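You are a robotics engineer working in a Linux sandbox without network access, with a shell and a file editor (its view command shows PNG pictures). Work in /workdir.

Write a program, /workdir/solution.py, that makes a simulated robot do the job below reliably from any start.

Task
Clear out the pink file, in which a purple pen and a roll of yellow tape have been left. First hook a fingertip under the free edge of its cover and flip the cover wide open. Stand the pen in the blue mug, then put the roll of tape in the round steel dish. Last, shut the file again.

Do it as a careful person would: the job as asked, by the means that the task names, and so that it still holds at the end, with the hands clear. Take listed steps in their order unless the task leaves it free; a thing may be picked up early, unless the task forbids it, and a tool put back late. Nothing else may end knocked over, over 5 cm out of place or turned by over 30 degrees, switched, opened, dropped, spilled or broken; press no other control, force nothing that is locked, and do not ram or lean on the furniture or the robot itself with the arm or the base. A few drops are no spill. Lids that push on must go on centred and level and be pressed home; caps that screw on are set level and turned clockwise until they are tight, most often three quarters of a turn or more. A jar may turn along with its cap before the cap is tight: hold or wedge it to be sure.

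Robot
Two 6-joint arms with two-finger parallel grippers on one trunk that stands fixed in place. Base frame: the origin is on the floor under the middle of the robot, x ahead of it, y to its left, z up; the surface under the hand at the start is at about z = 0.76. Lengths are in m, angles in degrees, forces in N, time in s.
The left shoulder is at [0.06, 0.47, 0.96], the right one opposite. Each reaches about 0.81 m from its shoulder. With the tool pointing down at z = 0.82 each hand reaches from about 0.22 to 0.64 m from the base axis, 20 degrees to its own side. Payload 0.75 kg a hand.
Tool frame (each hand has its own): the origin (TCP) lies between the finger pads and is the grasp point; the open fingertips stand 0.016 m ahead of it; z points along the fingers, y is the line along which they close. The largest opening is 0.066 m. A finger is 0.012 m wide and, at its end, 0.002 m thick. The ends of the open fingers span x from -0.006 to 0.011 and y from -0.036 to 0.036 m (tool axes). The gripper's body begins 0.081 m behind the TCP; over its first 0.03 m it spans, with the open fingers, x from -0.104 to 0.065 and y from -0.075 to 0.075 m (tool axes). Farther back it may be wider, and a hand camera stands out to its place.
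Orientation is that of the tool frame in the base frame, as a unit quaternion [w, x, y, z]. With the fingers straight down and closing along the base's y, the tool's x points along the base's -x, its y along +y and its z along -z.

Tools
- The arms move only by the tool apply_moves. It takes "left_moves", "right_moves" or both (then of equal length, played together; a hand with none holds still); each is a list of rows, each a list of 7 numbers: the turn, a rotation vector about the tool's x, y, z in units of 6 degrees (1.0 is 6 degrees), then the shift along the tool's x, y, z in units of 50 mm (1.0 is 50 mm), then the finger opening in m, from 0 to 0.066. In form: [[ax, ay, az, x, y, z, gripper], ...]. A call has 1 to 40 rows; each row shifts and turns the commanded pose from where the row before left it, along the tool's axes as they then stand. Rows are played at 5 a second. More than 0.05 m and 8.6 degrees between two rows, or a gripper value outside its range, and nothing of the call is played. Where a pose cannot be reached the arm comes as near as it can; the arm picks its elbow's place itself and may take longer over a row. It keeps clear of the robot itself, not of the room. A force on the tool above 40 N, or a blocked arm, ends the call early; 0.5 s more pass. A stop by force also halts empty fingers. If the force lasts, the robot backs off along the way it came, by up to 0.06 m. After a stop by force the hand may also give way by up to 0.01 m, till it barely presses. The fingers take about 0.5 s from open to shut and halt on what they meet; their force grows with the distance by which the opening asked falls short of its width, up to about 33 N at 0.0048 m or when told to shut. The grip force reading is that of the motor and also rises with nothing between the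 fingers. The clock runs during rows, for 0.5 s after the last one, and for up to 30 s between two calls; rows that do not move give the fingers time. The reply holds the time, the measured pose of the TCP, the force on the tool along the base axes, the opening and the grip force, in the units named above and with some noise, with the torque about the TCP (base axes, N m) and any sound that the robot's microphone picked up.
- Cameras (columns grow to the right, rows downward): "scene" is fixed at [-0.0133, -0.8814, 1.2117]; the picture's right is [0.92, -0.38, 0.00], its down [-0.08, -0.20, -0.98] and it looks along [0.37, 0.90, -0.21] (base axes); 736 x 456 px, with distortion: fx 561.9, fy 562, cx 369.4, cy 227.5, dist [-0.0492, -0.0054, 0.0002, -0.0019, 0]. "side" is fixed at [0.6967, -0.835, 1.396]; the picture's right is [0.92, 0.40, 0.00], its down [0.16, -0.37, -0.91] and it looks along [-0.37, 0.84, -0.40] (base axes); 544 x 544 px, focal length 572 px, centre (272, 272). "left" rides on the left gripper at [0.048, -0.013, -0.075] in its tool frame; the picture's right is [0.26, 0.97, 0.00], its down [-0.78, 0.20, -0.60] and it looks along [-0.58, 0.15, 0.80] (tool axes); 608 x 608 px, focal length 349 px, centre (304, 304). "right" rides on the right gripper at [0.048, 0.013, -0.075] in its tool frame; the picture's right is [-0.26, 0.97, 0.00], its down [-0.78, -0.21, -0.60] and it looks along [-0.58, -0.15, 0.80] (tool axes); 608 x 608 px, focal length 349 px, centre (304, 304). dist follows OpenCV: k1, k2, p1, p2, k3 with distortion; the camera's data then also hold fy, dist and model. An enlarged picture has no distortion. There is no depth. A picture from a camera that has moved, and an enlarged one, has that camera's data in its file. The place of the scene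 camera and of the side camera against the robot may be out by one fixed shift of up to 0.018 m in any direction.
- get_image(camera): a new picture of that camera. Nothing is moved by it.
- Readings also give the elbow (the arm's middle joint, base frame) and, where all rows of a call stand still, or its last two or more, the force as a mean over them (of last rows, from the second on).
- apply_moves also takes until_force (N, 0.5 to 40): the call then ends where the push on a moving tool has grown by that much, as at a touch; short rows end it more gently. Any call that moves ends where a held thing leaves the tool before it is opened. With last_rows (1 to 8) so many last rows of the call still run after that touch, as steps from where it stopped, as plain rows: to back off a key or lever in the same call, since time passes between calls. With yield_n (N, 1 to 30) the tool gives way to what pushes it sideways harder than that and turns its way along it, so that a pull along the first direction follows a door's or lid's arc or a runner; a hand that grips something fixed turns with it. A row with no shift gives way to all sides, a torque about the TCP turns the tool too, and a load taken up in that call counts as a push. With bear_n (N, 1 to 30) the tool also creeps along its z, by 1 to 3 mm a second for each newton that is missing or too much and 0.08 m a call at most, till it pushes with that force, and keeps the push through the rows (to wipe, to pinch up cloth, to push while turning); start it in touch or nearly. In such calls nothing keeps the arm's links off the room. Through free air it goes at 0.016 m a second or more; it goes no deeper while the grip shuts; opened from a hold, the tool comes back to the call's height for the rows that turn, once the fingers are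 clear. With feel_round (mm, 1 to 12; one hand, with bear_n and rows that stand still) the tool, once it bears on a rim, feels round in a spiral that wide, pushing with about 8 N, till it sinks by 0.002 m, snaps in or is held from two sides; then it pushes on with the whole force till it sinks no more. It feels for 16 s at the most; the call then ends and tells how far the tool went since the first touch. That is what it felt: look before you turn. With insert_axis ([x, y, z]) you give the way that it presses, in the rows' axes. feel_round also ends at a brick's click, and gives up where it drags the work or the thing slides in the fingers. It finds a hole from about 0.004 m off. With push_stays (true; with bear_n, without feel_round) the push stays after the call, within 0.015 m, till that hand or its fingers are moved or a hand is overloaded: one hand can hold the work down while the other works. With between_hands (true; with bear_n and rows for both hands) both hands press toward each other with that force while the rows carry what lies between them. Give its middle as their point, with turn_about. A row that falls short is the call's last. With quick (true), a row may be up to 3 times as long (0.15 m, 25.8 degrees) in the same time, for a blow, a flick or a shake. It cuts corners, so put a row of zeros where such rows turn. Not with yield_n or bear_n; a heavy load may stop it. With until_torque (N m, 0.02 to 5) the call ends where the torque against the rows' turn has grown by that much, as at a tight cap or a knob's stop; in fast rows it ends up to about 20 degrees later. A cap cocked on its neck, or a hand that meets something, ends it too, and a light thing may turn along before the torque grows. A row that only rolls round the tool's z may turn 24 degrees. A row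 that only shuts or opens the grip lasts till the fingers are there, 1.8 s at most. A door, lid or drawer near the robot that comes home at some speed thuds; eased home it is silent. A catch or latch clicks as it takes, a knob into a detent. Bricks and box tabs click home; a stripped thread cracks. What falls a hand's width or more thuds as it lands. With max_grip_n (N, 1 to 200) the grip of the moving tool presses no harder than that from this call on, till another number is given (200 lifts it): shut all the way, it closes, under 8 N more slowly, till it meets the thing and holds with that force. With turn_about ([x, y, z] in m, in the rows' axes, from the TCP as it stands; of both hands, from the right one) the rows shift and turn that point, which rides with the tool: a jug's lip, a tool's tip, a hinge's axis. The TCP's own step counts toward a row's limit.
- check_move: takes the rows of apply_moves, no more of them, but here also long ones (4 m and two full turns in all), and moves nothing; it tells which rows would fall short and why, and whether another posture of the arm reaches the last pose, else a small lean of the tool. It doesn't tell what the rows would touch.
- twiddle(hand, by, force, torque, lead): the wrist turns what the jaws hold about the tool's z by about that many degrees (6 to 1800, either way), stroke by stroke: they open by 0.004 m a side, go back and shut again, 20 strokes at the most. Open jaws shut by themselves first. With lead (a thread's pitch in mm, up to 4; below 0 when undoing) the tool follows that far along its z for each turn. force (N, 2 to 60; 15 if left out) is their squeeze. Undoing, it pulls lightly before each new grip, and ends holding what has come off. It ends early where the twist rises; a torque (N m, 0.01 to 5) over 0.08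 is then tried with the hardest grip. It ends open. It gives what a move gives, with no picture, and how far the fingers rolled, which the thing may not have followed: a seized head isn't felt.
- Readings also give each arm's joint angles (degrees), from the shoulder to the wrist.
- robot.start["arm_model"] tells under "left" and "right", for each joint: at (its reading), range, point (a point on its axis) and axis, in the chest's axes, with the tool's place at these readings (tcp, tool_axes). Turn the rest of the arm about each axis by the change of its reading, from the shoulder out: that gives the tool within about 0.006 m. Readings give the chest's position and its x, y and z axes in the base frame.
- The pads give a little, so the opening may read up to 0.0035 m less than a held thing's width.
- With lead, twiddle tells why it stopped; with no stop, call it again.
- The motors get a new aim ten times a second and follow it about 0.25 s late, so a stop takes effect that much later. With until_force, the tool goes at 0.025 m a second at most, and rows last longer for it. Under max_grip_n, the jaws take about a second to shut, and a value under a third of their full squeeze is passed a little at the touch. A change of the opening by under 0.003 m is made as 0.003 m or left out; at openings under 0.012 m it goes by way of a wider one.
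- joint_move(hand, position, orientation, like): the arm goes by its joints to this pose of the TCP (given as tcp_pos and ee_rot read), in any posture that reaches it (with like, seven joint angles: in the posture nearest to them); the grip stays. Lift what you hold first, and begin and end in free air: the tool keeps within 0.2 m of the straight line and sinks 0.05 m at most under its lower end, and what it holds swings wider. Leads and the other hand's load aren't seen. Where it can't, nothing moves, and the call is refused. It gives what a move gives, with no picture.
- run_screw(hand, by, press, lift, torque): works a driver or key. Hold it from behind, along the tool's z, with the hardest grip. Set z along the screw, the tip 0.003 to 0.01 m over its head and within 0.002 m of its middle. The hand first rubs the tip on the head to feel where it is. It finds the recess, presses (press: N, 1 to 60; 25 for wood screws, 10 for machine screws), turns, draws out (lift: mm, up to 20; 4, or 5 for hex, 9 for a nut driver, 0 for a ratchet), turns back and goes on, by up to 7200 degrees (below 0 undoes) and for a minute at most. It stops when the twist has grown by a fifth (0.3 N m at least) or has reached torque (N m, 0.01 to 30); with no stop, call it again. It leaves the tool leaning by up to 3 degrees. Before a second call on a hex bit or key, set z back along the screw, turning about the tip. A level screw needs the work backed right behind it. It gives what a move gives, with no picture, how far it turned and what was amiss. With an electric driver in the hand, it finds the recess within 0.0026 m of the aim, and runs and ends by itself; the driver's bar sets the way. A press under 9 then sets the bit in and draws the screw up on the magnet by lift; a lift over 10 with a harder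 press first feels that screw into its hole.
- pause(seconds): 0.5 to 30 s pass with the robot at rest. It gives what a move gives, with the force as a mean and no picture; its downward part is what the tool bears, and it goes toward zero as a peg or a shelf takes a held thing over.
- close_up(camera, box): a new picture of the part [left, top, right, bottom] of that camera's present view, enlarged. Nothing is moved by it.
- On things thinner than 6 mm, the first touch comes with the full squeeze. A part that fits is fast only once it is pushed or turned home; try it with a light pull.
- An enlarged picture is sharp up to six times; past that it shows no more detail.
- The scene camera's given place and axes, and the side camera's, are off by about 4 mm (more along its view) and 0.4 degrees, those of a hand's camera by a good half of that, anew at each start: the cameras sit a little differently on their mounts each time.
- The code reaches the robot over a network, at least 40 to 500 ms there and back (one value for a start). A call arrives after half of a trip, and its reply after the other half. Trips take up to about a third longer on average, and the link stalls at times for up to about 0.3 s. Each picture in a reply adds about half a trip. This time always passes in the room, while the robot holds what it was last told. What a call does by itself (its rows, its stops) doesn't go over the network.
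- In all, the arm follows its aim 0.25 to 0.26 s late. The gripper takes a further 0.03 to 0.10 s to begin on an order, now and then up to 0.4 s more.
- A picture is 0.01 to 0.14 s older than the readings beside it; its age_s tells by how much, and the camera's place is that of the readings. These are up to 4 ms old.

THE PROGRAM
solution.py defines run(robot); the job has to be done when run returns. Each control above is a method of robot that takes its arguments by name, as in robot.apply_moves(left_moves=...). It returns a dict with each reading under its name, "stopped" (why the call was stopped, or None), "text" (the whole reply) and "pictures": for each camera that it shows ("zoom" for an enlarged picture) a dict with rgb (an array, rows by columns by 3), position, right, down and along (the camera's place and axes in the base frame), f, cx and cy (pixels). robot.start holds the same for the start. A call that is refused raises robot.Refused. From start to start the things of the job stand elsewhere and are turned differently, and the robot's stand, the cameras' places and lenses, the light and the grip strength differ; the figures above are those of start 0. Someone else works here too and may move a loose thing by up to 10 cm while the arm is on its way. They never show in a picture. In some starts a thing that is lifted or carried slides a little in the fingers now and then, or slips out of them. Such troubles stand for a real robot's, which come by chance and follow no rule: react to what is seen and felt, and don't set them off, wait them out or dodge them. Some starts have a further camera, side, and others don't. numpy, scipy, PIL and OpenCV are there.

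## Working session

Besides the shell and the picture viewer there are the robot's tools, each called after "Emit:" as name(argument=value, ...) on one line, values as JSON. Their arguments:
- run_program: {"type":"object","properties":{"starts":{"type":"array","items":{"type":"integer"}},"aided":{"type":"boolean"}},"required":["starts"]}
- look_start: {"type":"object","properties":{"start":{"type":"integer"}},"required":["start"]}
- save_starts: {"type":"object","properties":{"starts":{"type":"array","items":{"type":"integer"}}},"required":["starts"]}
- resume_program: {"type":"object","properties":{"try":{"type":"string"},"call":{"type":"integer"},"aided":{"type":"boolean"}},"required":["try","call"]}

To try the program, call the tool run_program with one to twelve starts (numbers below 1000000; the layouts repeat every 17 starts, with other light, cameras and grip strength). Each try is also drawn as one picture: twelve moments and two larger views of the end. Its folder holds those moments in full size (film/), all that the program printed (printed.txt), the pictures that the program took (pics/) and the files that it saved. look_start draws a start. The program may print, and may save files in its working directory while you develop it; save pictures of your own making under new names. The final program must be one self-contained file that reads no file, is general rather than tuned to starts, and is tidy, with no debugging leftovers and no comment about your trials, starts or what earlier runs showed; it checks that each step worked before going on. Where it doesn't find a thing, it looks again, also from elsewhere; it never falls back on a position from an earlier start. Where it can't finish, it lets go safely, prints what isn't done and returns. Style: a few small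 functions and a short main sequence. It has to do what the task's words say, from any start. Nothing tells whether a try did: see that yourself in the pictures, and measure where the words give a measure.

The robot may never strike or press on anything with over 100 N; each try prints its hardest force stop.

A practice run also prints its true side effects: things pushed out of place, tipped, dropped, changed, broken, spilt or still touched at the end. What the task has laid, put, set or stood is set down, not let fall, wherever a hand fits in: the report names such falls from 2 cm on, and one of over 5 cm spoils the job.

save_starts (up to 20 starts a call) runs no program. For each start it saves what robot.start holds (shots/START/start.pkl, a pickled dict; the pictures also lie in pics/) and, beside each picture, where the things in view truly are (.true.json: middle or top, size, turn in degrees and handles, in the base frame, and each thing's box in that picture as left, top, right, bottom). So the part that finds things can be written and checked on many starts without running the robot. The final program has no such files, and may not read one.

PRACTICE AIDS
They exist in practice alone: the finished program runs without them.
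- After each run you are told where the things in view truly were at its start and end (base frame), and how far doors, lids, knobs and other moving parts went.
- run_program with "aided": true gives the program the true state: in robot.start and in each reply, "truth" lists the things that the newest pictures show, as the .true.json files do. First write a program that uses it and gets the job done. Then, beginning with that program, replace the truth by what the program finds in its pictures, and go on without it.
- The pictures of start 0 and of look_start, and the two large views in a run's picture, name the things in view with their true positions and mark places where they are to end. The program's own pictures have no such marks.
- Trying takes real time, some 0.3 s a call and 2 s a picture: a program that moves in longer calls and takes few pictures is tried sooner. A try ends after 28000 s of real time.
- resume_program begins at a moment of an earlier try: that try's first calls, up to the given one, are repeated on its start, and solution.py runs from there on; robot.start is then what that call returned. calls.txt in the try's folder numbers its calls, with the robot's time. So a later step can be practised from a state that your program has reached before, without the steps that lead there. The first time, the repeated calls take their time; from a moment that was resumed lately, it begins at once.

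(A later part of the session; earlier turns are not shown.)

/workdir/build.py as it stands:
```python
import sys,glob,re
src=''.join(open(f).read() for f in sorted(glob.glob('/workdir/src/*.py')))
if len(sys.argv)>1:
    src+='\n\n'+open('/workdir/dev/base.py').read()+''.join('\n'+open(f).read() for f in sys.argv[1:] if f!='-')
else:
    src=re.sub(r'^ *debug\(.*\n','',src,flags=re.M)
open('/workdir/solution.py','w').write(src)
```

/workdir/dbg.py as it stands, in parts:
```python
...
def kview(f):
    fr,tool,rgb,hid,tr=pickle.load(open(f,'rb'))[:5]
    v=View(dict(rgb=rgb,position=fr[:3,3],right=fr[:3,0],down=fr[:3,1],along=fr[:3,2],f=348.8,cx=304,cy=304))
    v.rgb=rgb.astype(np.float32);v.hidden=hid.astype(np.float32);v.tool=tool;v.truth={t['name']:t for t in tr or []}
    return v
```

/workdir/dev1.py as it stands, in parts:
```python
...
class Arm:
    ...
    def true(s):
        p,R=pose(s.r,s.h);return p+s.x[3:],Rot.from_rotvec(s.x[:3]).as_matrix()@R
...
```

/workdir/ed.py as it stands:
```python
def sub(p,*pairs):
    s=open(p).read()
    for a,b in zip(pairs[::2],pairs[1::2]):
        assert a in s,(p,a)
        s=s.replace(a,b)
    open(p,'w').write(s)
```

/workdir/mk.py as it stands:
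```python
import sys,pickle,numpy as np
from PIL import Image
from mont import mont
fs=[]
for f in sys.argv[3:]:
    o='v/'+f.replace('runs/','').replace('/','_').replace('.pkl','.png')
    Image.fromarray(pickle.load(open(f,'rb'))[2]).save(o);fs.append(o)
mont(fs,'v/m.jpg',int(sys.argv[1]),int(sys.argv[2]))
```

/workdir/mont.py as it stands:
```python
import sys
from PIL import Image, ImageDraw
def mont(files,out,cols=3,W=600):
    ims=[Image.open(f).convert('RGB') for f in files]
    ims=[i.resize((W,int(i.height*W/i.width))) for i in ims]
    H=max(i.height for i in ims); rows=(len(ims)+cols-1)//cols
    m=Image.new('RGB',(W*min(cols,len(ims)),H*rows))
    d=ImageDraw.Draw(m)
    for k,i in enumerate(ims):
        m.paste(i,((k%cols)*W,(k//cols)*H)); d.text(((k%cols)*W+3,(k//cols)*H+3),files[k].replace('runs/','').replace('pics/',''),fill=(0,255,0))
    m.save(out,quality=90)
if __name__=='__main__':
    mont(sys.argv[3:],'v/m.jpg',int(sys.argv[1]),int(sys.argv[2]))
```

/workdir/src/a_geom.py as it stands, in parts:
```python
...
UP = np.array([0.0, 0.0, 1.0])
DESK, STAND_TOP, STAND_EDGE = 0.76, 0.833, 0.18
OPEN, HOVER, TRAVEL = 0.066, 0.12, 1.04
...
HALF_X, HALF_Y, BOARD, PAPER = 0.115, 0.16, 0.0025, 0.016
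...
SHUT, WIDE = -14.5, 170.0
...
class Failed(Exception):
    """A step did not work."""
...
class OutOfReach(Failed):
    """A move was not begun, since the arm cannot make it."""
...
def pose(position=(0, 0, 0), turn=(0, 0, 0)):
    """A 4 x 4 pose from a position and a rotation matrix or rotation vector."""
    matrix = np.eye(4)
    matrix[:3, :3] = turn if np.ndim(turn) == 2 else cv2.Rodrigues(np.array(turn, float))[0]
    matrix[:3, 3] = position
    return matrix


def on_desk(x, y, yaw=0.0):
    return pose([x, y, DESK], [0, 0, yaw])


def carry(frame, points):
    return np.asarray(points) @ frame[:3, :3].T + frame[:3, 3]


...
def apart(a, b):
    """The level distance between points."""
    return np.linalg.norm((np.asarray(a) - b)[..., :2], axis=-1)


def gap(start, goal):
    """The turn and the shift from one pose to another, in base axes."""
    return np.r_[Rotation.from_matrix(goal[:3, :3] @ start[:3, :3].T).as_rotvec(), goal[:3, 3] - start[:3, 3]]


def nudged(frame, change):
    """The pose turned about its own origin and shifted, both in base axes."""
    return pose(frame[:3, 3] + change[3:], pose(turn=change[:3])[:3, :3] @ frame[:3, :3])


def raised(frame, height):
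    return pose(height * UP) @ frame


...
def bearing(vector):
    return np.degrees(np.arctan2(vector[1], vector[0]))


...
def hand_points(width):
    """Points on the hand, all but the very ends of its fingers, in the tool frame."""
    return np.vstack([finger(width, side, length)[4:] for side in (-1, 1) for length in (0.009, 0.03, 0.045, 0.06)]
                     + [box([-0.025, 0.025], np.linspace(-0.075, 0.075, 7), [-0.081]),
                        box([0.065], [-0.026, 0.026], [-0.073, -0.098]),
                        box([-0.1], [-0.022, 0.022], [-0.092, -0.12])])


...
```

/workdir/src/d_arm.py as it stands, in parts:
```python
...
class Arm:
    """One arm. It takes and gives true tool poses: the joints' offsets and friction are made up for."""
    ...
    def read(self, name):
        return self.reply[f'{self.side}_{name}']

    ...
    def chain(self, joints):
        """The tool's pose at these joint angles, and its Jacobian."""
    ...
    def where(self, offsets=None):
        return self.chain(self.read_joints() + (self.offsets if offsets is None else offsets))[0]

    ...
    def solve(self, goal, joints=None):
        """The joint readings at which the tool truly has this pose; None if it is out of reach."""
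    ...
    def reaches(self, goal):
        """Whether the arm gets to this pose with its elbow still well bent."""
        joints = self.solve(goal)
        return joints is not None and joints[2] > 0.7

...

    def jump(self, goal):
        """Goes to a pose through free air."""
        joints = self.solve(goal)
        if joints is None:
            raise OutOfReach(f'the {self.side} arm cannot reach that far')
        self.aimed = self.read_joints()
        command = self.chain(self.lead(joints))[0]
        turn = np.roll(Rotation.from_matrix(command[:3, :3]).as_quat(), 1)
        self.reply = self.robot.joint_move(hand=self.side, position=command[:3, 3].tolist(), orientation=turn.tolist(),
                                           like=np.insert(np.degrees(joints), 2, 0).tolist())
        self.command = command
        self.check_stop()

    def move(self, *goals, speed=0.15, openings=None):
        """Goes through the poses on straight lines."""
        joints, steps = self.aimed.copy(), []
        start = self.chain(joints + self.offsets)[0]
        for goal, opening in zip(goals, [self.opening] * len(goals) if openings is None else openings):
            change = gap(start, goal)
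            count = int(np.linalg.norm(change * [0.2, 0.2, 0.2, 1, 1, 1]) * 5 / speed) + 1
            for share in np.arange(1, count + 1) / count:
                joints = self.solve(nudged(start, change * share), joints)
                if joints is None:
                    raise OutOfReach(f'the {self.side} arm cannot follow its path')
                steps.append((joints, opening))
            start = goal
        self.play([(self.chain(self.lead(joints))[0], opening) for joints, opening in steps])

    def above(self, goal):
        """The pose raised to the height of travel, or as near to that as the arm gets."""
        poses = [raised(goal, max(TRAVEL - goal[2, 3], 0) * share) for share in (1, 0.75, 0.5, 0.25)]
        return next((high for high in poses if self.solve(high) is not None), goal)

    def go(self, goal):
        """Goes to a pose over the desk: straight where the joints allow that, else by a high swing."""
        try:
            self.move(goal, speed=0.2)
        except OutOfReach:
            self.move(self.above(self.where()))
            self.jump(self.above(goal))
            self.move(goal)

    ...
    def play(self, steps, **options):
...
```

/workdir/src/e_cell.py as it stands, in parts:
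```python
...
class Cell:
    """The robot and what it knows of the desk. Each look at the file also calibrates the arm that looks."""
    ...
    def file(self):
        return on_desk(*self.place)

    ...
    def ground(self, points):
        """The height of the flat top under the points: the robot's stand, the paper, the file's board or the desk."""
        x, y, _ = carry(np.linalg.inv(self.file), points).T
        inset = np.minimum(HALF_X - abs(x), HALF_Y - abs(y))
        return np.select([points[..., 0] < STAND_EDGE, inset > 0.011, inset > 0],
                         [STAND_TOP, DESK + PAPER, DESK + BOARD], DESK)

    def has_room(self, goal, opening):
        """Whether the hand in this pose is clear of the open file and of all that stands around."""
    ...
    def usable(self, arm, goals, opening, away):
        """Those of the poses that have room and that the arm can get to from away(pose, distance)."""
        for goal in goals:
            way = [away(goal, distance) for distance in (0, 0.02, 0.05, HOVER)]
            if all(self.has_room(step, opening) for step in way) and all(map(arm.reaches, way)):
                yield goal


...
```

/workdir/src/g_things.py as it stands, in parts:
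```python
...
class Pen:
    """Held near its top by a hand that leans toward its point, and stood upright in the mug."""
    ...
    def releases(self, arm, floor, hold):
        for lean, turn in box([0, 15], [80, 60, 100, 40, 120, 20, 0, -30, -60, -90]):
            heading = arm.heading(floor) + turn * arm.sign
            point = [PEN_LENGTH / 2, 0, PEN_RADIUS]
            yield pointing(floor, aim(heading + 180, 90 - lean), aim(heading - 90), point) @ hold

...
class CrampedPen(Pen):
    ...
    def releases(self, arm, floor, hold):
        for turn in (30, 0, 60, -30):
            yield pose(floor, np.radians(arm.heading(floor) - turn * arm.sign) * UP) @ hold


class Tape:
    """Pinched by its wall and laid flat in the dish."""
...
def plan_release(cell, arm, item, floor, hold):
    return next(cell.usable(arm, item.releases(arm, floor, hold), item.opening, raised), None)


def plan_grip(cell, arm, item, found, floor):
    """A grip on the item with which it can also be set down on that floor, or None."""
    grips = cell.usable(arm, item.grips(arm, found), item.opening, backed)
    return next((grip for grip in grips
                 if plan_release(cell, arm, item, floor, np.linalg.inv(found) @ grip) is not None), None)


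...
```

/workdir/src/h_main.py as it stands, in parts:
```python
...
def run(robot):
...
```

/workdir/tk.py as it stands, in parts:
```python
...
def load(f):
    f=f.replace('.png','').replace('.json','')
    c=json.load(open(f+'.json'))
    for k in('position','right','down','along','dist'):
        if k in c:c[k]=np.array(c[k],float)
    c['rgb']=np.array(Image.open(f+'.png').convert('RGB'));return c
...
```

View /workdir/runs/017_start56/film.png

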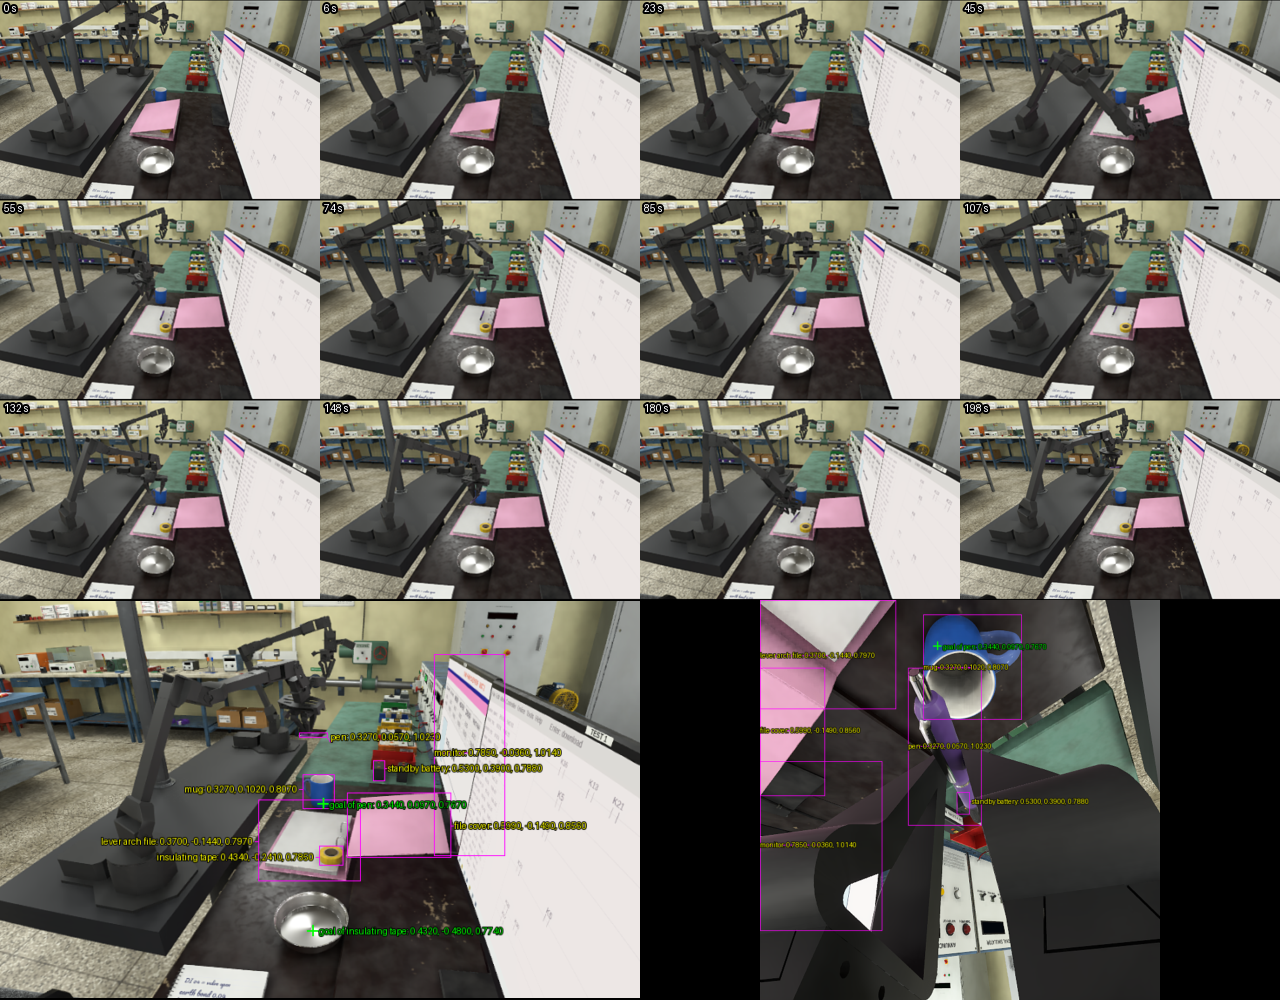

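```bash
cd /workdir && cat > t29.py <<'EOF'
from dbg import *
st=pickle.load(open('shots/5/start.pkl','rb'))
class Rb:
    start=st
c=Cell(Rb());c.place=np.array([0.372,-0.147,0.]);c.angle=WIDE
rim=np.array([.342,.092,.855]);p=Pen();c.obstacles['mug']=(rim,*p.wall)
a=c.right
print(np.degrees(a.limits))
v=kview('runs/017_start56/v40.pkl');j=a.solve(v.tool);print('face',np.degrees(j))
pen=pose([.3564,-.1346,.776],np.radians(78.1)*UP)
floor=rim-p.depth*UP
g=plan_grip(c,a,p,pen,floor);hold=np.linalg.inv(pen)@g
for goal in p.releases(a,floor,hold):
    way=[raised(goal,d) for d in(0,.02,.05,HOVER)]
    s=a.solve(way[-1])
    print(round(bearing(goal[:3,2])),round(np.degrees(np.arccos(-goal[2,2]))),[int(c.has_room(w,.03)) for w in way],[int(a.reaches(w)) for w in way],None if s is None else np.degrees(s).round())
goal=raised(plan_release(c,a,p,floor,hold),HOVER)
ch=gap(v.tool,goal);q=j
for s in np.linspace(0,1,21):
    q=a.solve(nudged(v.tool,ch*s),q)
    print(s,None if q is None else np.degrees(q).round())
    if q is None:break
print(np.degrees(a.solve(a.above(goal))),a.above(goal)[:3,3])
print(np.degrees(a.solve(a.above(v.tool))))
EOF
python3 t29.py
```

```text
[[-173. -102.    4. -173.    8. -173.]
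 [ 173.   68.  176.  173.  124.  173.]]
face [63.1252 27.4851 59.6688  0.1958 72.6852 -0.1318]
-17 60 [1, 1, 1, 1] [0, 0, 0, 0] None
3 60 [1, 1, 1, 1] [1, 1, 1, 1] [ 80.  47.  48. -60.  76. -92.]
-37 60 [1, 1, 1, 1] [0, 0, 0, 0] None
23 60 [1, 1, 1, 1] [1, 1, 1, 1] [ 77.  33.  74. -65.  51. -93.]
-57 60 [1, 1, 1, 1] [0, 0, 0, 0] None
43 60 [1, 1, 1, 1] [1, 1, 1, 1] [  71.   25.   87.  -67.   26. -100.]
63 60 [1, 1, 1, 1] [0, 0, 0, 0] None
93 60 [1, 1, 1, 1] [1, 1, 1, 1] [52. 28. 82. 67. 39. 95.]
123 60 [1, 1, 1, 1] [1, 1, 1, 1] [47. 47. 48. 60. 76. 92.]
153 60 [1, 1, 1, 1] [0, 0, 0, 0] None
-17 75 [0, 0, 1, 1] [0, 0, 0, 0] None
3 75 [0, 0, 1, 1] [1, 1, 1, 1] [ 85.  47.  58. -78.  78. -77.]
-37 75 [1, 1, 1, 1] [0, 0, 0, 0] None
23 75 [0, 0, 1, 1] [1, 1, 1, 1] [ 82.  32.  86. -91.  55. -65.]
-57 75 [1, 1, 1, 1] [0, 0, 0, 0] None
43 75 [1, 1, 1, 1] [1, 1, 1, 1] [  74.   23.  102. -118.   35.  -48.]
63 75 [1, 1, 1, 1] [0, 0, 0, 0] None
93 75 [1, 1, 1, 1] [1, 1, 1, 1] [ 48.  27.  96. 102.  45.  58.]
123 75 [1, 1, 1, 1] [1, 1, 1, 1] [42. 47. 58. 78. 78. 77.]
153 75 [0, 0, 1, 1] [0, 0, 0, 0] None
0.0 [63. 27. 60.  0. 73. -0.]
0.05 [64. 30. 55. -2. 77. -4.]
0.1 [65. 33. 50. -5. 81. -9.]
0.15000000000000002 [ 66.  36.  45.  -8.  85. -14.]
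0.2 [ 67.  39.  40. -11.  89. -19.]
0.25 [ 68.  42.  35. -14.  93. -24.]
0.30000000000000004 [ 69.  46.  29. -17.  96. -30.]
0.35000000000000003 [ 71.  50.  22. -21. 100. -36.]
0.4 None
[ 80.2007  46.912   39.5707 -58.8241  80.4141 -99.7816] [0.3281 0.0912 1.04  ]
[63.1252 27.7452 56.5782  0.1929 75.5149 -0.1219]
```

```bash
cd /workdir && grep -c joint_move runs/01[4-7]_start*/calls.txt | grep -v ':0' | tr '\n' ' '; grep -h -B1 -A1 joint_move runs/017_start53/calls.txt runs/016_start44/calls.txt | head -20
```

```text
runs/014_start0/calls.txt:2 runs/014_start10/calls.txt:4 runs/014_start11/calls.txt:2 runs/014_start2/calls.txt:4 runs/014_start3/calls.txt:2 runs/014_start4/calls.txt:2 runs/014_start5/calls.txt:2 runs/014_start6/calls.txt:2 runs/014_start8/calls.txt:2 runs/014_start9/calls.txt:2 runs/015_start12/calls.txt:2 runs/015_start13/calls.txt:2 runs/015_start14/calls.txt:2 runs/015_start15/calls.txt:2 runs/015_start16/calls.txt:2 runs/015_start19/calls.txt:2 runs/015_start20/calls.txt:2 runs/015_start22/calls.txt:2 runs/015_start24/calls.txt:2 runs/015_start26/calls.txt:2 runs/015_start28/calls.txt:2 runs/015_start36/calls.txt:2 runs/016_start40/calls.txt:2 runs/016_start41/calls.txt:2 runs/016_start42/calls.txt:2 runs/016_start44/calls.txt:2 runs/016_start46/calls.txt:2 runs/016_start47/calls.txt:2 runs/016_start48/calls.txt:2 runs/016_start49/calls.txt:1 runs/016_start50/calls.txt:2 runs/016_start51/calls.txt:2 runs/016_start52/calls.txt:2 runs/016_start55/calls.txt:2 runs/017_start49/calls.txt:2 runs/017_start52/calls.txt:2 runs/017_start53/calls.txt:2 runs/017_start56/calls.txt:1 runs/017_start57/calls.txt:2 runs/017_start58/calls.txt:2 runs/017_start60/calls.txt:2 runs/017_start61/calls.txt:2 29 56.4 s apply_moves
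30 59.1 s joint_move
31 60.4 s apply_moves
--
114 172.2 s apply_moves
115 175.0 s joint_move
116 176.3 s apply_moves
--
28 47.4 s apply_moves
29 50.2 s joint_move
30 51.8 s apply_moves
--
160 216.9 s apply_moves
161 219.8 s joint_move
162 221.0 s apply_moves
```

```bash
cd /workdir && python3 - <<'EOF'
from ed import sub
p='src/d_arm.py'
s=open(p).read()
i=s.index('    def jump(');j=s.index('    def move(')
s=s[:i]+'''    def sweep(self, goal):
        """Goes to a pose by turning the joints evenly, with the shoulder keeping the tool from sinking."""
        end = self.solve(goal)
        if end is None:
            raise OutOfReach(f'the {self.side} arm cannot reach that far')
        path = np.linspace(self.aimed, end, int(np.abs(end - self.aimed).max() / 0.12) + 2)
        heights = np.linspace(self.chain(self.aimed + self.offsets)[0][2, 3], goal[2, 3], len(path))
        for joints, height in zip(path, heights):
            tool, slope = self.chain(joints + self.offsets)
            joints[1] += max(height - tool[2, 3], 0) / slope[5, 1]
        self.play([(self.chain(self.lead(joints))[0], self.opening) for joints in path[1:]])

'''+s[j:]
s=s.replace('self.jump(','self.sweep(')
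open(p,'w').write(s)
EOF
cat > dry2.py <<'EOF'
from dbg import *
import dbg,collections
G=vars(dbg);np.set_printoptions(precision=3)
G['debug']=lambda *a:None
G['keep']=lambda *a:0
class Rb:
    class Refused(Exception):pass
    def get_image(s,camera):return s.start
def setj(a,j):
    a.reply=dict(a.reply);a.reply[a.side+'_joint angles']=np.insert(np.degrees(j),2,0)
CELL=[None];_ci=Cell.__init__
def ci(c,r):_ci(c,r);CELL[0]=c
Cell.__init__=ci
def lead(a,j):
    jump=np.abs(j-a.aimed).max()
    a.aimed=j.copy();setj(a,j);T=a.where();c=CELL[0]
    W['maxx']=max(W['maxx'],carry(T,hand_points(a.opening))[:,0].max())
    W['jump']=max(W['jump'],jump)
    if W['insweep']:W['sw'].append((T[2,3],np.degrees(j[4])))
    if not W['shut'] and W['phase']=='things':
        if not c.has_room(raised(T,0.002),a.opening):W['notes'].add('hand touches in '+sys._getframe(3).f_code.co_name+'/'+sys._getframe(4).f_code.co_name)
        if a.load is not None:
            P=carry(T,a.load);P=np.vstack([P*k+P[::-1]*(1-k) for k in(1,.75,.5)])
            x,y,_=carry(np.linalg.inv(c.file),P).T
            m=apart(P,W['mug']);d=apart(P,W['dish'])
            if ((P[:,2]<.856)&(m>.033)&(m<.045)).any() or (P[:,2]<c.ground(P)-.003).any() or ((x>HALF_X-.004)&(abs(y)<.16)&(P[:,2]<DESK+.078+.18*(x-HALF_X))).any() or ((P[:,2]<.802)&(d>.07)&(d<.078)).any():W['notes'].add('load touches in '+sys._getframe(3).f_code.co_name+'/'+sys._getframe(4).f_code.co_name)
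    return j
Arm.lead=lead
Arm.play=lambda a,steps,**k:setattr(a,'opening',steps[-1][1])
_sw=Arm.sweep
def sweep(a,g):
    W['insweep']=True
    try:_sw(a,g)
    finally:W['insweep']=False
    W['nsweep']+=1
Arm.sweep=sweep
Arm.look=lambda a,**k:type('V',(),dict(share=lambda s,c,p:W['shut']))()
Arm.find_fingers=lambda a:None
Cell.fit_file=lambda c,a,v:True
def gf(c,v):c.place=np.array(W['file']);return True
Cell.guess_file=gf
G['check_held']=lambda a,i:None
def cp(a,i,p):
    if a.load is not None and W['shift']>0:W['shift']-=1;raise Failed('shifted (staged)')
G['check_place']=cp
sw=swing
def swing2(c,a):sw(c,a);W['shut']=float(a[-1]<0)
G['swing']=swing2
G['see']=lambda c,v,i:W[i.name] if not W['in'+i.name] else None
Pen.find_vessel=staticmethod(lambda v:W['mug']);Tape.find_vessel=staticmethod(lambda v:W['dish'])
Pen.is_in=lambda s,v,r:W['inpen'];Tape.is_in=lambda s,v,r:W['intape']
pk=pick
def pk2(c,a,i,f,fl):W['item']=i.name;W['hold']=h=pk(c,a,i,f,fl);W['picks'].append(a.side[0]+type(i).__name__);return h
G['pick']=pk2
sd=set_down
def sd2(a,g,o):
    sd(a,g,o);P=g@np.linalg.inv(W['hold']);n=W['item']
    W['in'+n]=apart(P[:3,3],W['mug' if n=='pen' else 'dish'])<.03
    P[2,3]=CELL[0].ground(P[:3,3]);W[n]=P
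G['set_down']=sd2
pa=put_away
def pa2(*a):
    W['phase']='things'
    pa(*a)
    W['phase']=''
G['put_away']=pa2
_lg=let_go
def lg(a):
    if a.load is not None:a.reply[a.side+'_width']=0.01
    _lg(a)
G['let_go']=lg
def trial(st,file,mug,dish,pen,tape,shift=0):
    global W
    W=dict(file=file,shut=1.,inpen=False,intape=False,mug=mug,dish=dish,pen=pen,tape=tape,shift=shift,maxx=0,jump=0,insweep=False,sw=[],nsweep=0,notes=set(),phase='',picks=[])
    out=[];G['print']=lambda s:out.append(s)
    r=Rb();r.start=st;run(r)
    return out,W
if __name__=='__main__':
    rng=np.random.default_rng(int(sys.argv[1]));res=collections.Counter();t0=time.time()
    while time.time()-t0<float(sys.argv[2]):
        s=int(rng.choice([2,3,5,2,3,5]+list(range(17))))
        st=pickle.load(open(f'shots/{s}/start.pkl','rb'));T={}
        for f in glob.glob(f'shots/{s}/pics/*.true.json'):
            for t in json.load(open(f))['things']:T[t['name']]=t
        if 'mug blue' not in T or 'parts dish' not in T:continue
        fc=T['file cover']['centre'];F=on_desk(fc[0],fc[1])
        mug=np.array([*T['mug blue']['top'][:2],.855]);dish=np.array([*T['parts dish']['top'][:2],.802])
        pp=[rng.uniform(-.085,.05),rng.uniform(-.06,.12)];yaw=-90+rng.uniform(-10,10) if rng.random()<.6 else rng.uniform(-180,180)
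        tp=[rng.uniform(-.04,.065),rng.uniform(-.12,-.03)]
        out,w=trial(st,(fc[0],fc[1],0.),mug,dish,F@pose([*pp,PAPER],np.radians(yaw)*UP),F@pose([*tp,PAPER]),int(rng.random()<.4))
        out=sorted(set(o for o in out if 'staged' not in o))
        sw_=np.array(w['sw']).min(0) if w['sw'] else None
        res[' '.join(w['picks'])]+=1
        if len(out)>1 or w['notes'] or w['maxx']>.66 or w['jump']>.6 or sw_[0]<.97:sys.stdout.write(f"{s} {np.round(pp,3)} {yaw:.0f} {out} {w['picks']} {w['notes']} maxx {w['maxx']:.2f} jump {w['jump']:.2f} sweeps {w['nsweep']} {sw_}\n");sys.stdout.flush()
    sys.stdout.write(str(res)+'\n')
EOF
(python3 dry2.py 1 400 > v/c1.txt 2>&1 &) ; python3 dry2.py 2 400 > v/c2.txt 2>&1; sleep 20; cut -c1-260 v/c1.txt | head -40; cut -c1-260 v/c2.txt | head -40
```

```text
4 [0.047 0.113] 15 ['All done.'] ['lPen', 'rTape'] {'load touches in pk2/take'} maxx 0.59 jump 0.31 sweeps 2 [ 1.04  33.801]
5 [ 0.023 -0.026] -83 ['All done.'] ['lPen', 'rTape'] {'hand touches in pk2/take'} maxx 0.59 jump 0.38 sweeps 2 [ 1.04  73.139]
3 [ 0.045 -0.019] 20 ['All done.'] ['rPen', 'rTape'] {'load touches in pk2/take'} maxx 0.59 jump 0.40 sweeps 3 [ 1.04 46.61]
16 [-0.051  0.052] -91 ['All done.'] ['lPen', 'rTape'] {'hand touches in pick/pk2'} maxx 0.59 jump 0.31 sweeps 2 [ 1.018 39.537]
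3 [0.022 0.013] 38 ['All done.'] ['rPen', 'rTape'] set() maxx 0.59 jump 1.09 sweeps 2 [ 1.04  73.116]
5 [ 0.034 -0.04 ] -99 ['All done.'] ['rPen', 'rPen', 'rTape'] {'hand touches in pk2/take'} maxx 0.59 jump 0.25 sweeps 6 [ 1.04  73.139]
5 [-0.059  0.025] -84 ['All done.'] ['lPen', 'rTape'] {'hand touches in pick/pk2'} maxx 0.59 jump 0.24 sweeps 2 [ 1.04  73.139]
2 [-0.064  0.018] -80 ['Not done: put the tape in the dish, shut the file.', 'Trouble: the tape is not seen where a hand can take it.'] ['lPen', 'lPen'] set() maxx 0.59 jump 0.19 sweeps 1 [ 1.04  73.491]
2 [0.041 0.004] -101 ['All done.'] ['rCrampedPen', 'rCrampedPen', 'rPen', 'rTape'] {'hand touches in pk2/take'} maxx 0.59 jump 0.45 sweeps 2 [ 1.04  73.124]
Counter({'lPen rTape': 23, 'lPen lPen rTape': 9, 'rPen rTape': 6, 'rCrampedPen rPen rTape': 4, 'lCrampedPen lCrampedPen lPen rTape': 3, 'rPen rPen rTape': 3, 'lCrampedPen lPen rTape': 3, 'lPen lPen': 1, 'rCrampedPen rCrampedPen rPen rTape': 1})
```

```bash
cd /workdir && cut -c1-300 v/c1.txt | tail -n 3; echo; cut -c1-300 v/c2.txt | tail -n 3; python3 --version; cat > t30.py <<'EOF'
from dbg import *
st=pickle.load(open('shots/2/start.pkl','rb'))
class Rb:
    start=st
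c=Cell(Rb());c.place=np.array([0.371,-0.15,0.]);c.angle=WIDE
dish=np.array([.375,-.419,.802]);t=Tape();c.obstacles['dish']=(dish,*t.wall);c.obstacles['mug']=(np.array([.314,.154,.855]),*Pen.wall)
floor=dish-t.depth*UP
for x in np.arange(-.08,.08,.02):
    print(round(x,2),[int(plan_grip(c,c.right,t,c.file@pose([x,y,PAPER]),floor) is not None) for y in np.arange(-.12,0.01,.02)])
EOF
python3 t30.py
```

```text
4 [0.047 0.113] 15 ['All done.'] ['lPen', 'rTape'] {'load touches in pk2/take'} maxx 0.59 jump 0.31 sweeps 2 [ 1.04  33.801]
5 [ 0.023 -0.026] -83 ['All done.'] ['lPen', 'rTape'] {'hand touches in pk2/take'} maxx 0.59 jump 0.38 sweeps 2 [ 1.04  73.139]
Counter({'lPen rTape': 7, 'lCrampedPen lPen rTape': 3, 'rPen rTape': 2, 'lPen lPen rTape': 2, 'rPen rPen rTape': 1, 'lPen lPen lTape': 1, 'rCrampedPen rCrampedPen rPen rTape': 1, 'lPen lTape lTape': 1})

2 [-0.064  0.018] -80 ['Not done: put the tape in the dish, shut the file.', 'Trouble: the tape is not seen where a hand can take it.'] ['lPen', 'lPen'] set() maxx 0.59 jump 0.19 sweeps 1 [ 1.04  73.491]
2 [0.041 0.004] -101 ['All done.'] ['rCrampedPen', 'rCrampedPen', 'rPen', 'rTape'] {'hand touches in pk2/take'} maxx 0.59 jump 0.45 sweeps 2 [ 1.04  73.124]
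Counter({'lPen rTape': 23, 'lPen lPen rTape': 9, 'rPen rTape': 6, 'rCrampedPen rPen rTape': 4, 'lCrampedPen lCrampedPen lPen rTape': 3, 'rPen rPen rTape': 3, 'lCrampedPen lPen rTape': 3, 'lPen lPen': 1, 'rCrampedPen rCrampedPen rPen rTape': 1})
Python 3.13.15
-0.08 [1, 1, 1, 1, 1, 1, 1]
-0.06 [1, 1, 1, 1, 1, 1, 1]
-0.04 [1, 1, 1, 1, 1, 1, 1]
-0.02 [1, 1, 1, 1, 1, 1, 1]
0.0 [1, 1, 1, 1, 1, 1, 1]
0.02 [1, 1, 1, 1, 1, 1, 1]
0.04 [1, 1, 1, 1, 1, 1, 1]
0.06 [1, 1, 1, 1, 0, 1, 1]
```

```bash
cd /workdir && python3 - <<'EOF'
from ed import sub
sub('src/e_cell.py','''            way = [away(goal, distance) for distance in (0, 0.02, 0.05, HOVER)]
            if all(self.has_room(step, opening) for step in way) and all(map(arm.reaches, way)):''','''            way = [away(goal, distance) for distance in np.linspace(0, HOVER, 13)]
            if all(self.has_room(step, opening) for step in way) and all(map(arm.reaches, way[::4])):''')
sub('src/d_arm.py','''                joints = self.solve(nudged(start, change * share), joints)
                if joints is None:''','''                before, joints = joints, self.solve(nudged(start, change * share), joints)
                if joints is None or np.abs(joints - before).max() > 0.8:''')
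EOF
python3 build.py - && cat >> solution.py <<'EOF'

_take,_cp=take,check_place
ST=dict(pen=0,tape=0,shift=set())
def take(cell,arms,item,floor):
    ST[item.name]+=1
    if ST[item.name]==1:return None
    if cell.place[1]<0 and item.name=='pen':arms=arms[::-1]
    return _take(cell,arms,item,floor)
def check_place(arm,item,place):
    _cp(arm,item,place)
    if arm.load is not None and ST[item.name]>=3 and item.name not in ST['shift']:
        ST['shift'].add(item.name);raise Failed('staged')
EOF
```

```text
(no output)
```

Emit:
run_program(starts=[56,53,54,62,63,66], aided=true)

```text
start 56: the program ran to its end; ended at 378 s after 245 calls; force stops 0; side effects: none; picture: runs/018_start56/film.png
truly, at the start (base frame, m): file cover middle [0.371, -0.15, 0.807], turned to -14.5 degrees (shut -15.0, open 170.0); mug blue top [0.344, 0.097, 0.767], turned 162.0 degrees; insulating tape middle [0.435, -0.245, 0.785], turned -90.0 degrees; parts dish top [0.432, -0.48, 0.774], turned -78.0 degrees
truly, at the end (base frame, m): file cover middle [0.371, -0.145, 0.807], turned to -14.5 degrees (shut -15.0, open 170.0); pen middle [0.363, 0.086, 0.835], turned 151.0 degrees; mug blue top [0.344, 0.097, 0.767], turned 162.0 degrees; insulating tape middle [0.435, -0.478, 0.783], turned -109.0 degrees; parts dish top [0.432, -0.48, 0.774], turned -77.0 degrees; steel parts dish middle [0.432, -0.48, 0.781], turned -77.0 degrees; spiral notebook middle [0.31, -0.71, 0.765], turned 6.0 degrees
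truly, parts that move: file cover turns from -15 (shut) to 170 (open) degrees: -14.5 at the start, -14.5 to 170 on the way, -14.5 at the end; left monitor power button slides from 0 (shut) to 2 (open) mm: -0 at the start, -0 to -0 on the way, -0 at the end
Trouble: staged.
Trouble: staged.
All done.

start 53: the program ran to its end; ended at 416 s after 240 calls; force stops 0; side effects: none; picture: runs/018_start53/film.png
truly, at the start (base frame, m): file cover middle [0.371, -0.15, 0.807], turned to -14.5 degrees (shut -15.0, open 170.0); pen middle [0.39, -0.13, 0.781], turned -90.0 degrees; mug blue top [0.314, 0.154, 0.767], turned -30.0 degrees; insulating tape middle [0.435, -0.245, 0.785], turned -90.0 degrees; parts dish top [0.375, -0.419, 0.774], turned -6.0 degrees; steel parts dish middle [0.375, -0.419, 0.781], turned -6.0 degrees; lever arch file middle [0.37, -0.15, 0.797], turned -180.0 degrees; standby battery middle [0.53, 0.39, 0.788], turned -87.0 degrees
truly, at the end (base frame, m): file cover middle [0.371, -0.144, 0.807], turned to -14.5 degrees (shut -15.0, open 170.0); pen middle [0.305, 0.133, 0.835], turned 69.0 degrees; mug blue top [0.314, 0.154, 0.767], turned -30.0 degrees; insulating tape middle [0.38, -0.416, 0.783], turned -115.0 degrees; parts dish top [0.375, -0.419, 0.774], turned -6.0 degrees; steel parts dish middle [0.375, -0.419, 0.781], turned -6.0 degrees; spiral notebook middle [0.31, -0.71, 0.765], turned 6.0 degrees; standby battery middle [0.53, 0.39, 0.788], turned -87.0 degrees
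truly, parts that move: file cover turns from -15 (shut) to 170 (open) degrees: -14.5 at the start, -14.5 to 170 on the way, -14.5 at the end; left monitor power button slides from 0 (shut) to 2 (open) mm: -0 at the start, -0 to -0 on the way, -0 at the end
Trouble: staged.
Trouble: staged.
All done.

start 54: the program ran to its end; ended at 152 s after 116 calls; force stops 0; side effects: none; picture: runs/018_start54/film.png
truly, at the start (base frame, m): file cover middle [0.371, -0.15, 0.807], turned to -14.5 degrees (shut -15.0, open 170.0); mug blue top [0.422, 0.175, 0.767], turned -48.0 degrees; insulating tape middle [0.435, -0.245, 0.785], turned -90.0 degrees; parts dish top [0.416, -0.427, 0.774], turned 24.0 degrees; lever arch file middle [0.37, -0.15, 0.797], turned -180.0 degrees; standby battery middle [0.53, 0.39, 0.788], turned -87.0 degrees
truly, at the end (base frame, m): file cover middle [0.371, -0.15, 0.807], turned to -14.5 degrees (shut -15.0, open 170.0); mug blue top [0.422, 0.175, 0.767], turned -48.0 degrees; insulating tape middle [0.435, -0.245, 0.785], turned -90.0 degrees; parts dish top [0.416, -0.427, 0.774], turned 24.0 degrees; steel parts dish middle [0.416, -0.427, 0.781], turned 24.0 degrees; spiral notebook middle [0.31, -0.71, 0.765], turned 6.0 degrees; standby battery middle [0.53, 0.39, 0.788], turned -87.0 degrees
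truly, parts that move: file cover turns from -15 (shut) to 170 (open) degrees: -14.5 at the start, -14.5 to -14.5 on the way, -14.5 at the end; left monitor power button slides from 0 (shut) to 2 (open) mm: -0 at the start, -0 to -0 on the way, -0 at the end
Trouble: the right camera does not make out its fingertips.
Trouble: the right camera does not make out its fingertips.
Trouble: the file is not where it was.
Trouble: the file is not where it was.
Trouble: the right camera does not make out its fingertips.
Not done: find the file, open the file, stand the pen in the mug, put the tape in the dish, shut the file.

start 62: the program ran to its end; ended at 421 s after 260 calls; force stops 0; side effects: none; picture: runs/018_start62/film.png
truly, at the start (base frame, m): file cover middle [0.371, -0.15, 0.807], turned to -14.5 degrees (shut -15.0, open 170.0); mug blue top [0.365, 0.12, 0.767], turned 63.0 degrees; insulating tape middle [0.435, -0.245, 0.785], turned -90.0 degrees; parts dish top [0.308, -0.435, 0.774], turned 59.0 degrees; steel parts dish middle [0.308, -0.435, 0.781], turned 59.0 degrees; lever arch file middle [0.37, -0.15, 0.797], turned -180.0 degrees; standby battery middle [0.53, 0.39, 0.788], turned -87.0 degrees
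truly, at the end (base frame, m): file cover middle [0.379, -0.143, 0.807], turned to -14.5 degrees (shut -15.0, open 170.0); pen middle [0.37, 0.139, 0.833], turned -103.0 degrees; mug blue top [0.365, 0.12, 0.767], turned 63.0 degrees; insulating tape middle [0.309, -0.433, 0.783], turned -115.0 degrees; parts dish top [0.308, -0.435, 0.774], turned 59.0 degrees; steel parts dish middle [0.308, -0.435, 0.781], turned 59.0 degrees; spiral notebook middle [0.31, -0.71, 0.765], turned 6.0 degrees; standby battery middle [0.53, 0.39, 0.788], turned -87.0 degrees
truly, parts that move: file cover turns from -15 (shut) to 170 (open) degrees: -14.5 at the start, -14.5 to 170 on the way, -14.5 at the end; left monitor power button slides from 0 (shut) to 2 (open) mm: -0 at the start, -0 to -0 on the way, -0 at the end
Trouble: staged.
Trouble: the pen has shifted.
Trouble: staged.
All done.

start 63: the program ran to its end; ended at 669 s after 244 calls; force stops 0; side effects: none; picture: runs/018_start63/film.png
truly, at the start (base frame, m): file cover middle [0.371, 0.15, 0.807], turned to -14.5 degrees (shut -15.0, open 170.0); mug blue top [0.319, 0.403, 0.767], turned -30.0 degrees; insulating tape middle [0.435, 0.055, 0.785], turned -90.0 degrees; parts dish top [0.296, -0.139, 0.774], turned 4.0 degrees; mug middle [0.334, 0.394, 0.807], turned -30.0 degrees; spiral notebook middle [0.31, -0.41, 0.765], turned 6.0 degrees; lever arch file middle [0.37, 0.15, 0.797], turned -180.0 degrees
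truly, at the end (base frame, m): file cover middle [0.374, 0.152, 0.807], turned to -14.5 degrees (shut -15.0, open 170.0); pen middle [0.329, 0.411, 0.826], turned -90.0 degrees; mug blue top [0.319, 0.403, 0.767], turned -30.0 degrees; insulating tape middle [0.301, -0.135, 0.783], turned -121.0 degrees; parts dish top [0.296, -0.139, 0.774], turned 4.0 degrees; mug middle [0.334, 0.394, 0.807], turned -30.0 degrees; spiral notebook middle [0.31, -0.41, 0.765], turned 6.0 degrees
truly, parts that move: file cover turns from -15 (shut) to 170 (open) degrees: -14.5 at the start, -14.5 to 170 on the way, -14.5 at the end; left monitor power button slides from 0 (shut) to 2 (open) mm: -0 at the start, -0 to -0 on the way, -0 at the end
Trouble: staged.
Trouble: staged.
All done.

start 66: the program ran to its end; ended at 944 s after 364 calls; force stops 0; side effects: none; picture: runs/018_start66/film.png
truly, at the start (base frame, m): file cover middle [0.371, 0.15, 0.807], turned to -14.5 degrees (shut -15.0, open 170.0); mug blue top [0.311, 0.387, 0.767], turned 120.0 degrees; insulating tape middle [0.435, 0.055, 0.785], turned -90.0 degrees; parts dish top [0.421, -0.177, 0.774], turned -56.0 degrees; spiral notebook middle [0.31, -0.41, 0.765], turned 6.0 degrees; mug middle [0.302, 0.403, 0.807], turned 120.0 degrees; lever arch file middle [0.37, 0.15, 0.797], turned -180.0 degrees
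truly, at the end (base frame, m): file cover middle [0.599, 0.15, 0.856], turned to 170.0 degrees (shut -15.0, open 170.0); pen middle [0.311, 0.409, 0.833], turned -96.0 degrees; mug blue top [0.311, 0.387, 0.767], turned 120.0 degrees; insulating tape middle [0.363, 0.167, 0.785], turned -33.0 degrees; parts dish top [0.421, -0.177, 0.774], turned -56.0 degrees; mug middle [0.302, 0.403, 0.807], turned 120.0 degrees; spiral notebook middle [0.31, -0.41, 0.765], turned 6.0 degrees
truly, parts that move: file cover turns from -15 (shut) to 170 (open) degrees: -14.5 at the start, -14.5 to 170 on the way, 170 at the end; left monitor power button slides from 0 (shut) to 2 (open) mm: -0 at the start, -0 to -0 on the way, -0 at the end
Trouble: staged.
Trouble: the tape is not seen where a hand can take it.
Trouble: staged.
Trouble: the tape is not seen where a hand can take it.
Trouble: the tape is not seen where a hand can take it.
Trouble: the tape is not seen where a hand can take it.
Not done: put the tape in the dish, shut the file.
```

```bash
cd /workdir; grep -v -E '^v[0-9]|ring' runs/018_start54/log.txt | cut -c1-170 | head -n 60; echo; grep -v -E 'settle|^v[0-9]|ring|^fit' runs/018_start66/log.txt | cut -c1-150 | sed -n '/DONE stand/,$p' | head -n 70
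```

```text
guess [ 370. -145.    0.] 0.22
   truth mug blue [422. 175. 767.] -48.0 None tcp right [ 299.7 -498.1 1150.8] t 2.6
   truth insulating tape [ 435. -245.  785.] -90.0 0 tcp right [ 299.7 -498.1 1150.8] t 2.6
   truth parts dish [ 416. -427.  774.] 24.0 None tcp right [ 299.7 -498.1 1150.8] t 2.6
   truth lever arch file [ 370. -150.  797.] -180.0 0 tcp left [309.2 -18.1 941.6] t 6.9
look 1 left t=6.9 at [309.2 -18.1 941.6]
guess [ 370.  -100.  -130.9] 0.12
look 2 left t=8.3 at [343.5 -16.2 936.6]
fingers [ 3.5  0.7 -2.6] 0.65
look 3 left t=8.3 at [343.5 -16.2 936.6]
fit left [-2.  -1.  -5.6] [ 8.5 54.2  0.3] 0.99 2.64
look 4 right t=15.3 at [ 301.7 -220.9  979.7]
guess [370.  410.  523.6] 0.0
look 5 right t=16.6 at [ 242.8 -228.6  976.9]
guess [ 250.   245.  -261.8] 0.0
look 6 right t=18.4 at [ 380.5 -209.2  981.7]
guess [ 382. -145.    0.] 0.13
look 7 right t=19.8 at [ 336.7 -214.3  942.1]
fingers [-0.7 -2.  -0.3] 0.65
TROUBLE the right camera does not make out its fingertips
guess [ 370. -145.    0.] 0.22
look 8 left t=33.3 at [311.7 -18.1 942.1]
guess [ 382. -145.    0.] 0.24
look 9 left t=35.3 at [341.1 -31.8 912. ]
fingers [ 0. -0. -0.] 0.65
look 10 left t=35.3 at [341.1 -31.8 912. ]
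fit left [-0.5  0.2  1.6] [0.6 2.6 0.1] 0.97 2.68
look 11 right t=42.3 at [ 309.  -221.4  979.6]
guess [ 370. -145.    0.] 0.23
look 12 right t=43.7 at [ 321.7 -215.9  940.9]
fingers [-0.7 -2.  -0.3] 0.65
TROUBLE the right camera does not make out its fingertips
guess [ 370. -145.    0.] 0.22
look 13 left t=57.4 at [309.5 -17.8 941.9]
guess [ 382. -145.    0.] 0.24
look 14 left t=59.4 at [340.3 -31.5 912.6]
fingers [-0. -0.  0.] 0.65
look 15 left t=59.4 at [340.3 -31.5 912.6]
fit left [ 0.  -0.  -0.1] [ 1.6  4.5 -0.8] 0.96 0.37
look 16 right t=66.4 at [ 311.5 -221.5  977.2]
guess [ 370. -145.    0.] 0.23
look 17 right t=67.8 at [ 323.3 -218.   938.8]
fingers [-0.7 -2.  -0.3] 0.65
look 18 right t=67.8 at [ 323.3 -218.   938.8]
fit right [-4.5  6.6  4.7] [ 39.2  21.  -36.2] 0.17 29.31
TROUBLE the file is not where it was
guess [ 370. -145.    0.] 0.22
look 19 left t=81.5 at [309.2 -17.2 942. ]
guess [ 394. -145.    0.] 0.24
look 20 left t=83.4 at [350.7 -31.5 911.8]
fingers [ 0.  0. -0.] 0.63
look 21 left t=83.4 at [350.7 -31.5 911.8]
fit left [-0.1 -0.  -0.1] [13.4  3.6  0.7] 0.98 0.36
look 22 right t=90.4 at [ 309.7 -219.8  977.8]
guess [322.  290.  523.6] 0.0
look 23 right t=91.8 at [ 380.6 -210.6  976. ]
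guess [442.  275.  130.9] 0.0
look 24 right t=93.6 at [ 241.3 -229.4  975.3]
guess [ 250.   320.  -392.7] 0.0
look 25 right t=95.8 at [392.7 -75.7 978.8]

DONE stand the pen in the mug [373.4 148.3 -13.2]
look 39 right t=193.5 at [341.1  22.1 925.1]
look 40 right t=195.7 at [ 295.8 -222.7  987.3]
vessel [ 417. -183.  802.]
look 41 right t=197.2 at [ 338.6 -245.5  970. ]
vessel [ 418. -183.  802.]
look 42 right t=197.2 at [ 338.5 -245.7  969.9]
look 43 right t=199.0 at [ 395.9 -239.3  971.1]
look 44 right t=202.1 at [336.   21.3 910.1]
see tape [434.  50. 776.] 0.0
grip [410.8  56.2 796.3] 74.28 45.0 [ 52.8  48.1  79.2  56.3  17.1 -72.2]
look 45 right t=233.9 at [387.  -25.3 882.3]
see tape [432.  49. 776.] 0.0
grip [408.8  55.1 796.3] 74.37 45.0 [ 53.   48.2  79.   57.3  17.4 -73. ]
look 46 right t=252.1 at [400.2  11.8 843. ]
see tape [433.  50. 776.] 0.0
grip [409.8  56.1 796.3] 74.35 45.0 [ 53.   48.4  78.5  56.6  17.5 -72.4]
look 47 right t=274.0 at [402.1  35.6 816.6]
sits 0.79
   truth insulating tape [431.  54. 785.] -91.0 0 tcp right [406.3  56.2 797.7] t 276.7
   truth insulating tape [432.  57. 785.] -90.0 0 tcp right [407.1  59.8 797.3] t 277.6
   truth insulating tape [429.  59. 786.] -87.0 0 tcp right [409.8  59.1 797.4] t 283.6
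held 21.1 18.1
   truth insulating tape [414. -22. 884.] -78.0 10 tcp right [388.9 -26.  895.2] t 286.0
held 16.3 17.9
   truth insulating tape [361. 166. 909.] -88.0 11 tcp right [342.1 166.8 922.1] t 287.8
held 16.3 17.9
look 48 right t=287.8 at [342.1 166.8 922.1]
sits 0.75
   truth insulating tape [362. 166. 805.] -88.0 10 tcp right [342.5 168.3 819.3] t 289.5
   truth insulating tape [363. 168. 791.] -88.0 11 tcp right [342.6 169.9 804. ] t 290.9
down [ 3.1 -0.2  4.5]
   truth insulating tape [364. 168. 785.] -91.0 0 tcp right [343.2 170.  801.7] t 292.3
look 49 right t=298.3 at [335.1  24.8 913.6]
see tape [364. 161. 776.] 0.0
look 50 left t=310.1 at [328.1 214.3 945.7]
see tape [364. 162. 776.] 0.0
TROUBLE the tape is not seen where a hand can take it
look 51 right t=353.3 at [336.7  19.8 925.8]
look 52 right t=356.0 at [ 341.7 -245.8  970.9]
vessel [ 415. -185.  802.]
look 53 right t=356.0 at [ 342.8 -245.5  972.2]
look 54 right t=357.8 at [ 393.2 -241.6  970.6]
look 55 right t=361.0 at [334.2  19.1 910.8]
see tape [365. 162. 776.] 0.0
look 56 left t=372.7 at [328.1 214.7 948.3]
see tape [364. 161. 776.] 0.0
look 57 right t=409.8 at [338.3  21.7 913.7]
see tape [365. 162. 776.] 0.0
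grip [343.2 172.1 796.3] 64.24 45.0 [68.3 60.2 54.1 -7.1 18.9  7.7]
look 58 right t=420.9 at [312.4  93.1 883.5]
see tape [365. 161. 776.] 0.0
grip [343.2 171.1 796.3] 64.21 45.0 [68.2 60.  54.5 -7.1 18.7  7.8]
look 59 right t=427.0 at [329.  132.8 843.2]
see tape [366. 163. 776.] 0.0
grip [344.2 173.1 796.3] 64.2 45.0 [68.2 60.5 53.4 -6.9 19.3  7.7]
look 60 right t=437.9 at [331.7 154.4 818.6]
sits 0.83
   truth insulating tape [361. 165. 785.] -91.0 0 tcp right [343.3 171.7 799.2] t 441.7
   truth insulating tape [357. 167. 786.] -88.0 0 tcp right [341.6 172.1 799.3] t 443.5
held 20.5 18.2
   truth insulating tape [335.  98. 880.] -71.0 19 tcp right [312.1  96.4 893.8] t 445.9
held 14.4 18.2
   truth insulating tape [361. 165. 911.] -70.0 20 tcp right [339.6 162.9 925.1] t 446.9
held 14.1 18.3
look 61 right t=446.9 at [339.6 162.9 925.1]
sits 0.58
TROUBLE staged
   truth insulating tape [ 363.  165. 1030.] -70.0 21 tcp right [ 341.8  163.5 1042.8] t 450.0
   truth insulating tape [366. 174. 903.] -71.0 19 tcp right [344.6 173.1 916.8] t 451.4
```

```bash
cd /workdir && grep -h fingers runs/01[3-8]_start*/log.txt | awk '{print $NF}' | sort -n | tr '\n' ' '; python3 mk.py 3 420 runs/018_start54/v0[1-6].pkl
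```

```text
0.0 0.6 0.6 0.62 0.62 0.62 0.63 0.63 0.63 0.63 0.63 0.63 0.63 0.64 0.64 0.64 0.64 0.64 0.64 0.65 0.65 0.65 0.65 0.65 0.65 0.65 0.65 0.65 0.65 0.65 0.65 0.65 0.65 0.65 0.65 0.65 0.65 0.65 0.65 0.65 0.65 0.65 0.65 0.65 0.65 0.65 0.65 0.65 0.65 0.65 0.65 0.65 0.65 0.65 0.65 0.65 0.65 0.65 0.65 0.65 0.65 0.65 0.65 0.65 0.65 0.65 0.65 0.65 0.65 0.65 0.65 0.65 0.65 0.65 0.65 0.65 0.65 0.65 0.65 0.65 0.65 0.65 0.65 0.65 0.65 0.65 0.65 0.65 0.65 0.65 0.65 0.65 0.65 0.65 0.65 0.65 0.65 0.65 0.65 0.65 0.65 0.65 0.65 0.65 0.65 0.65 0.65 0.65 
```

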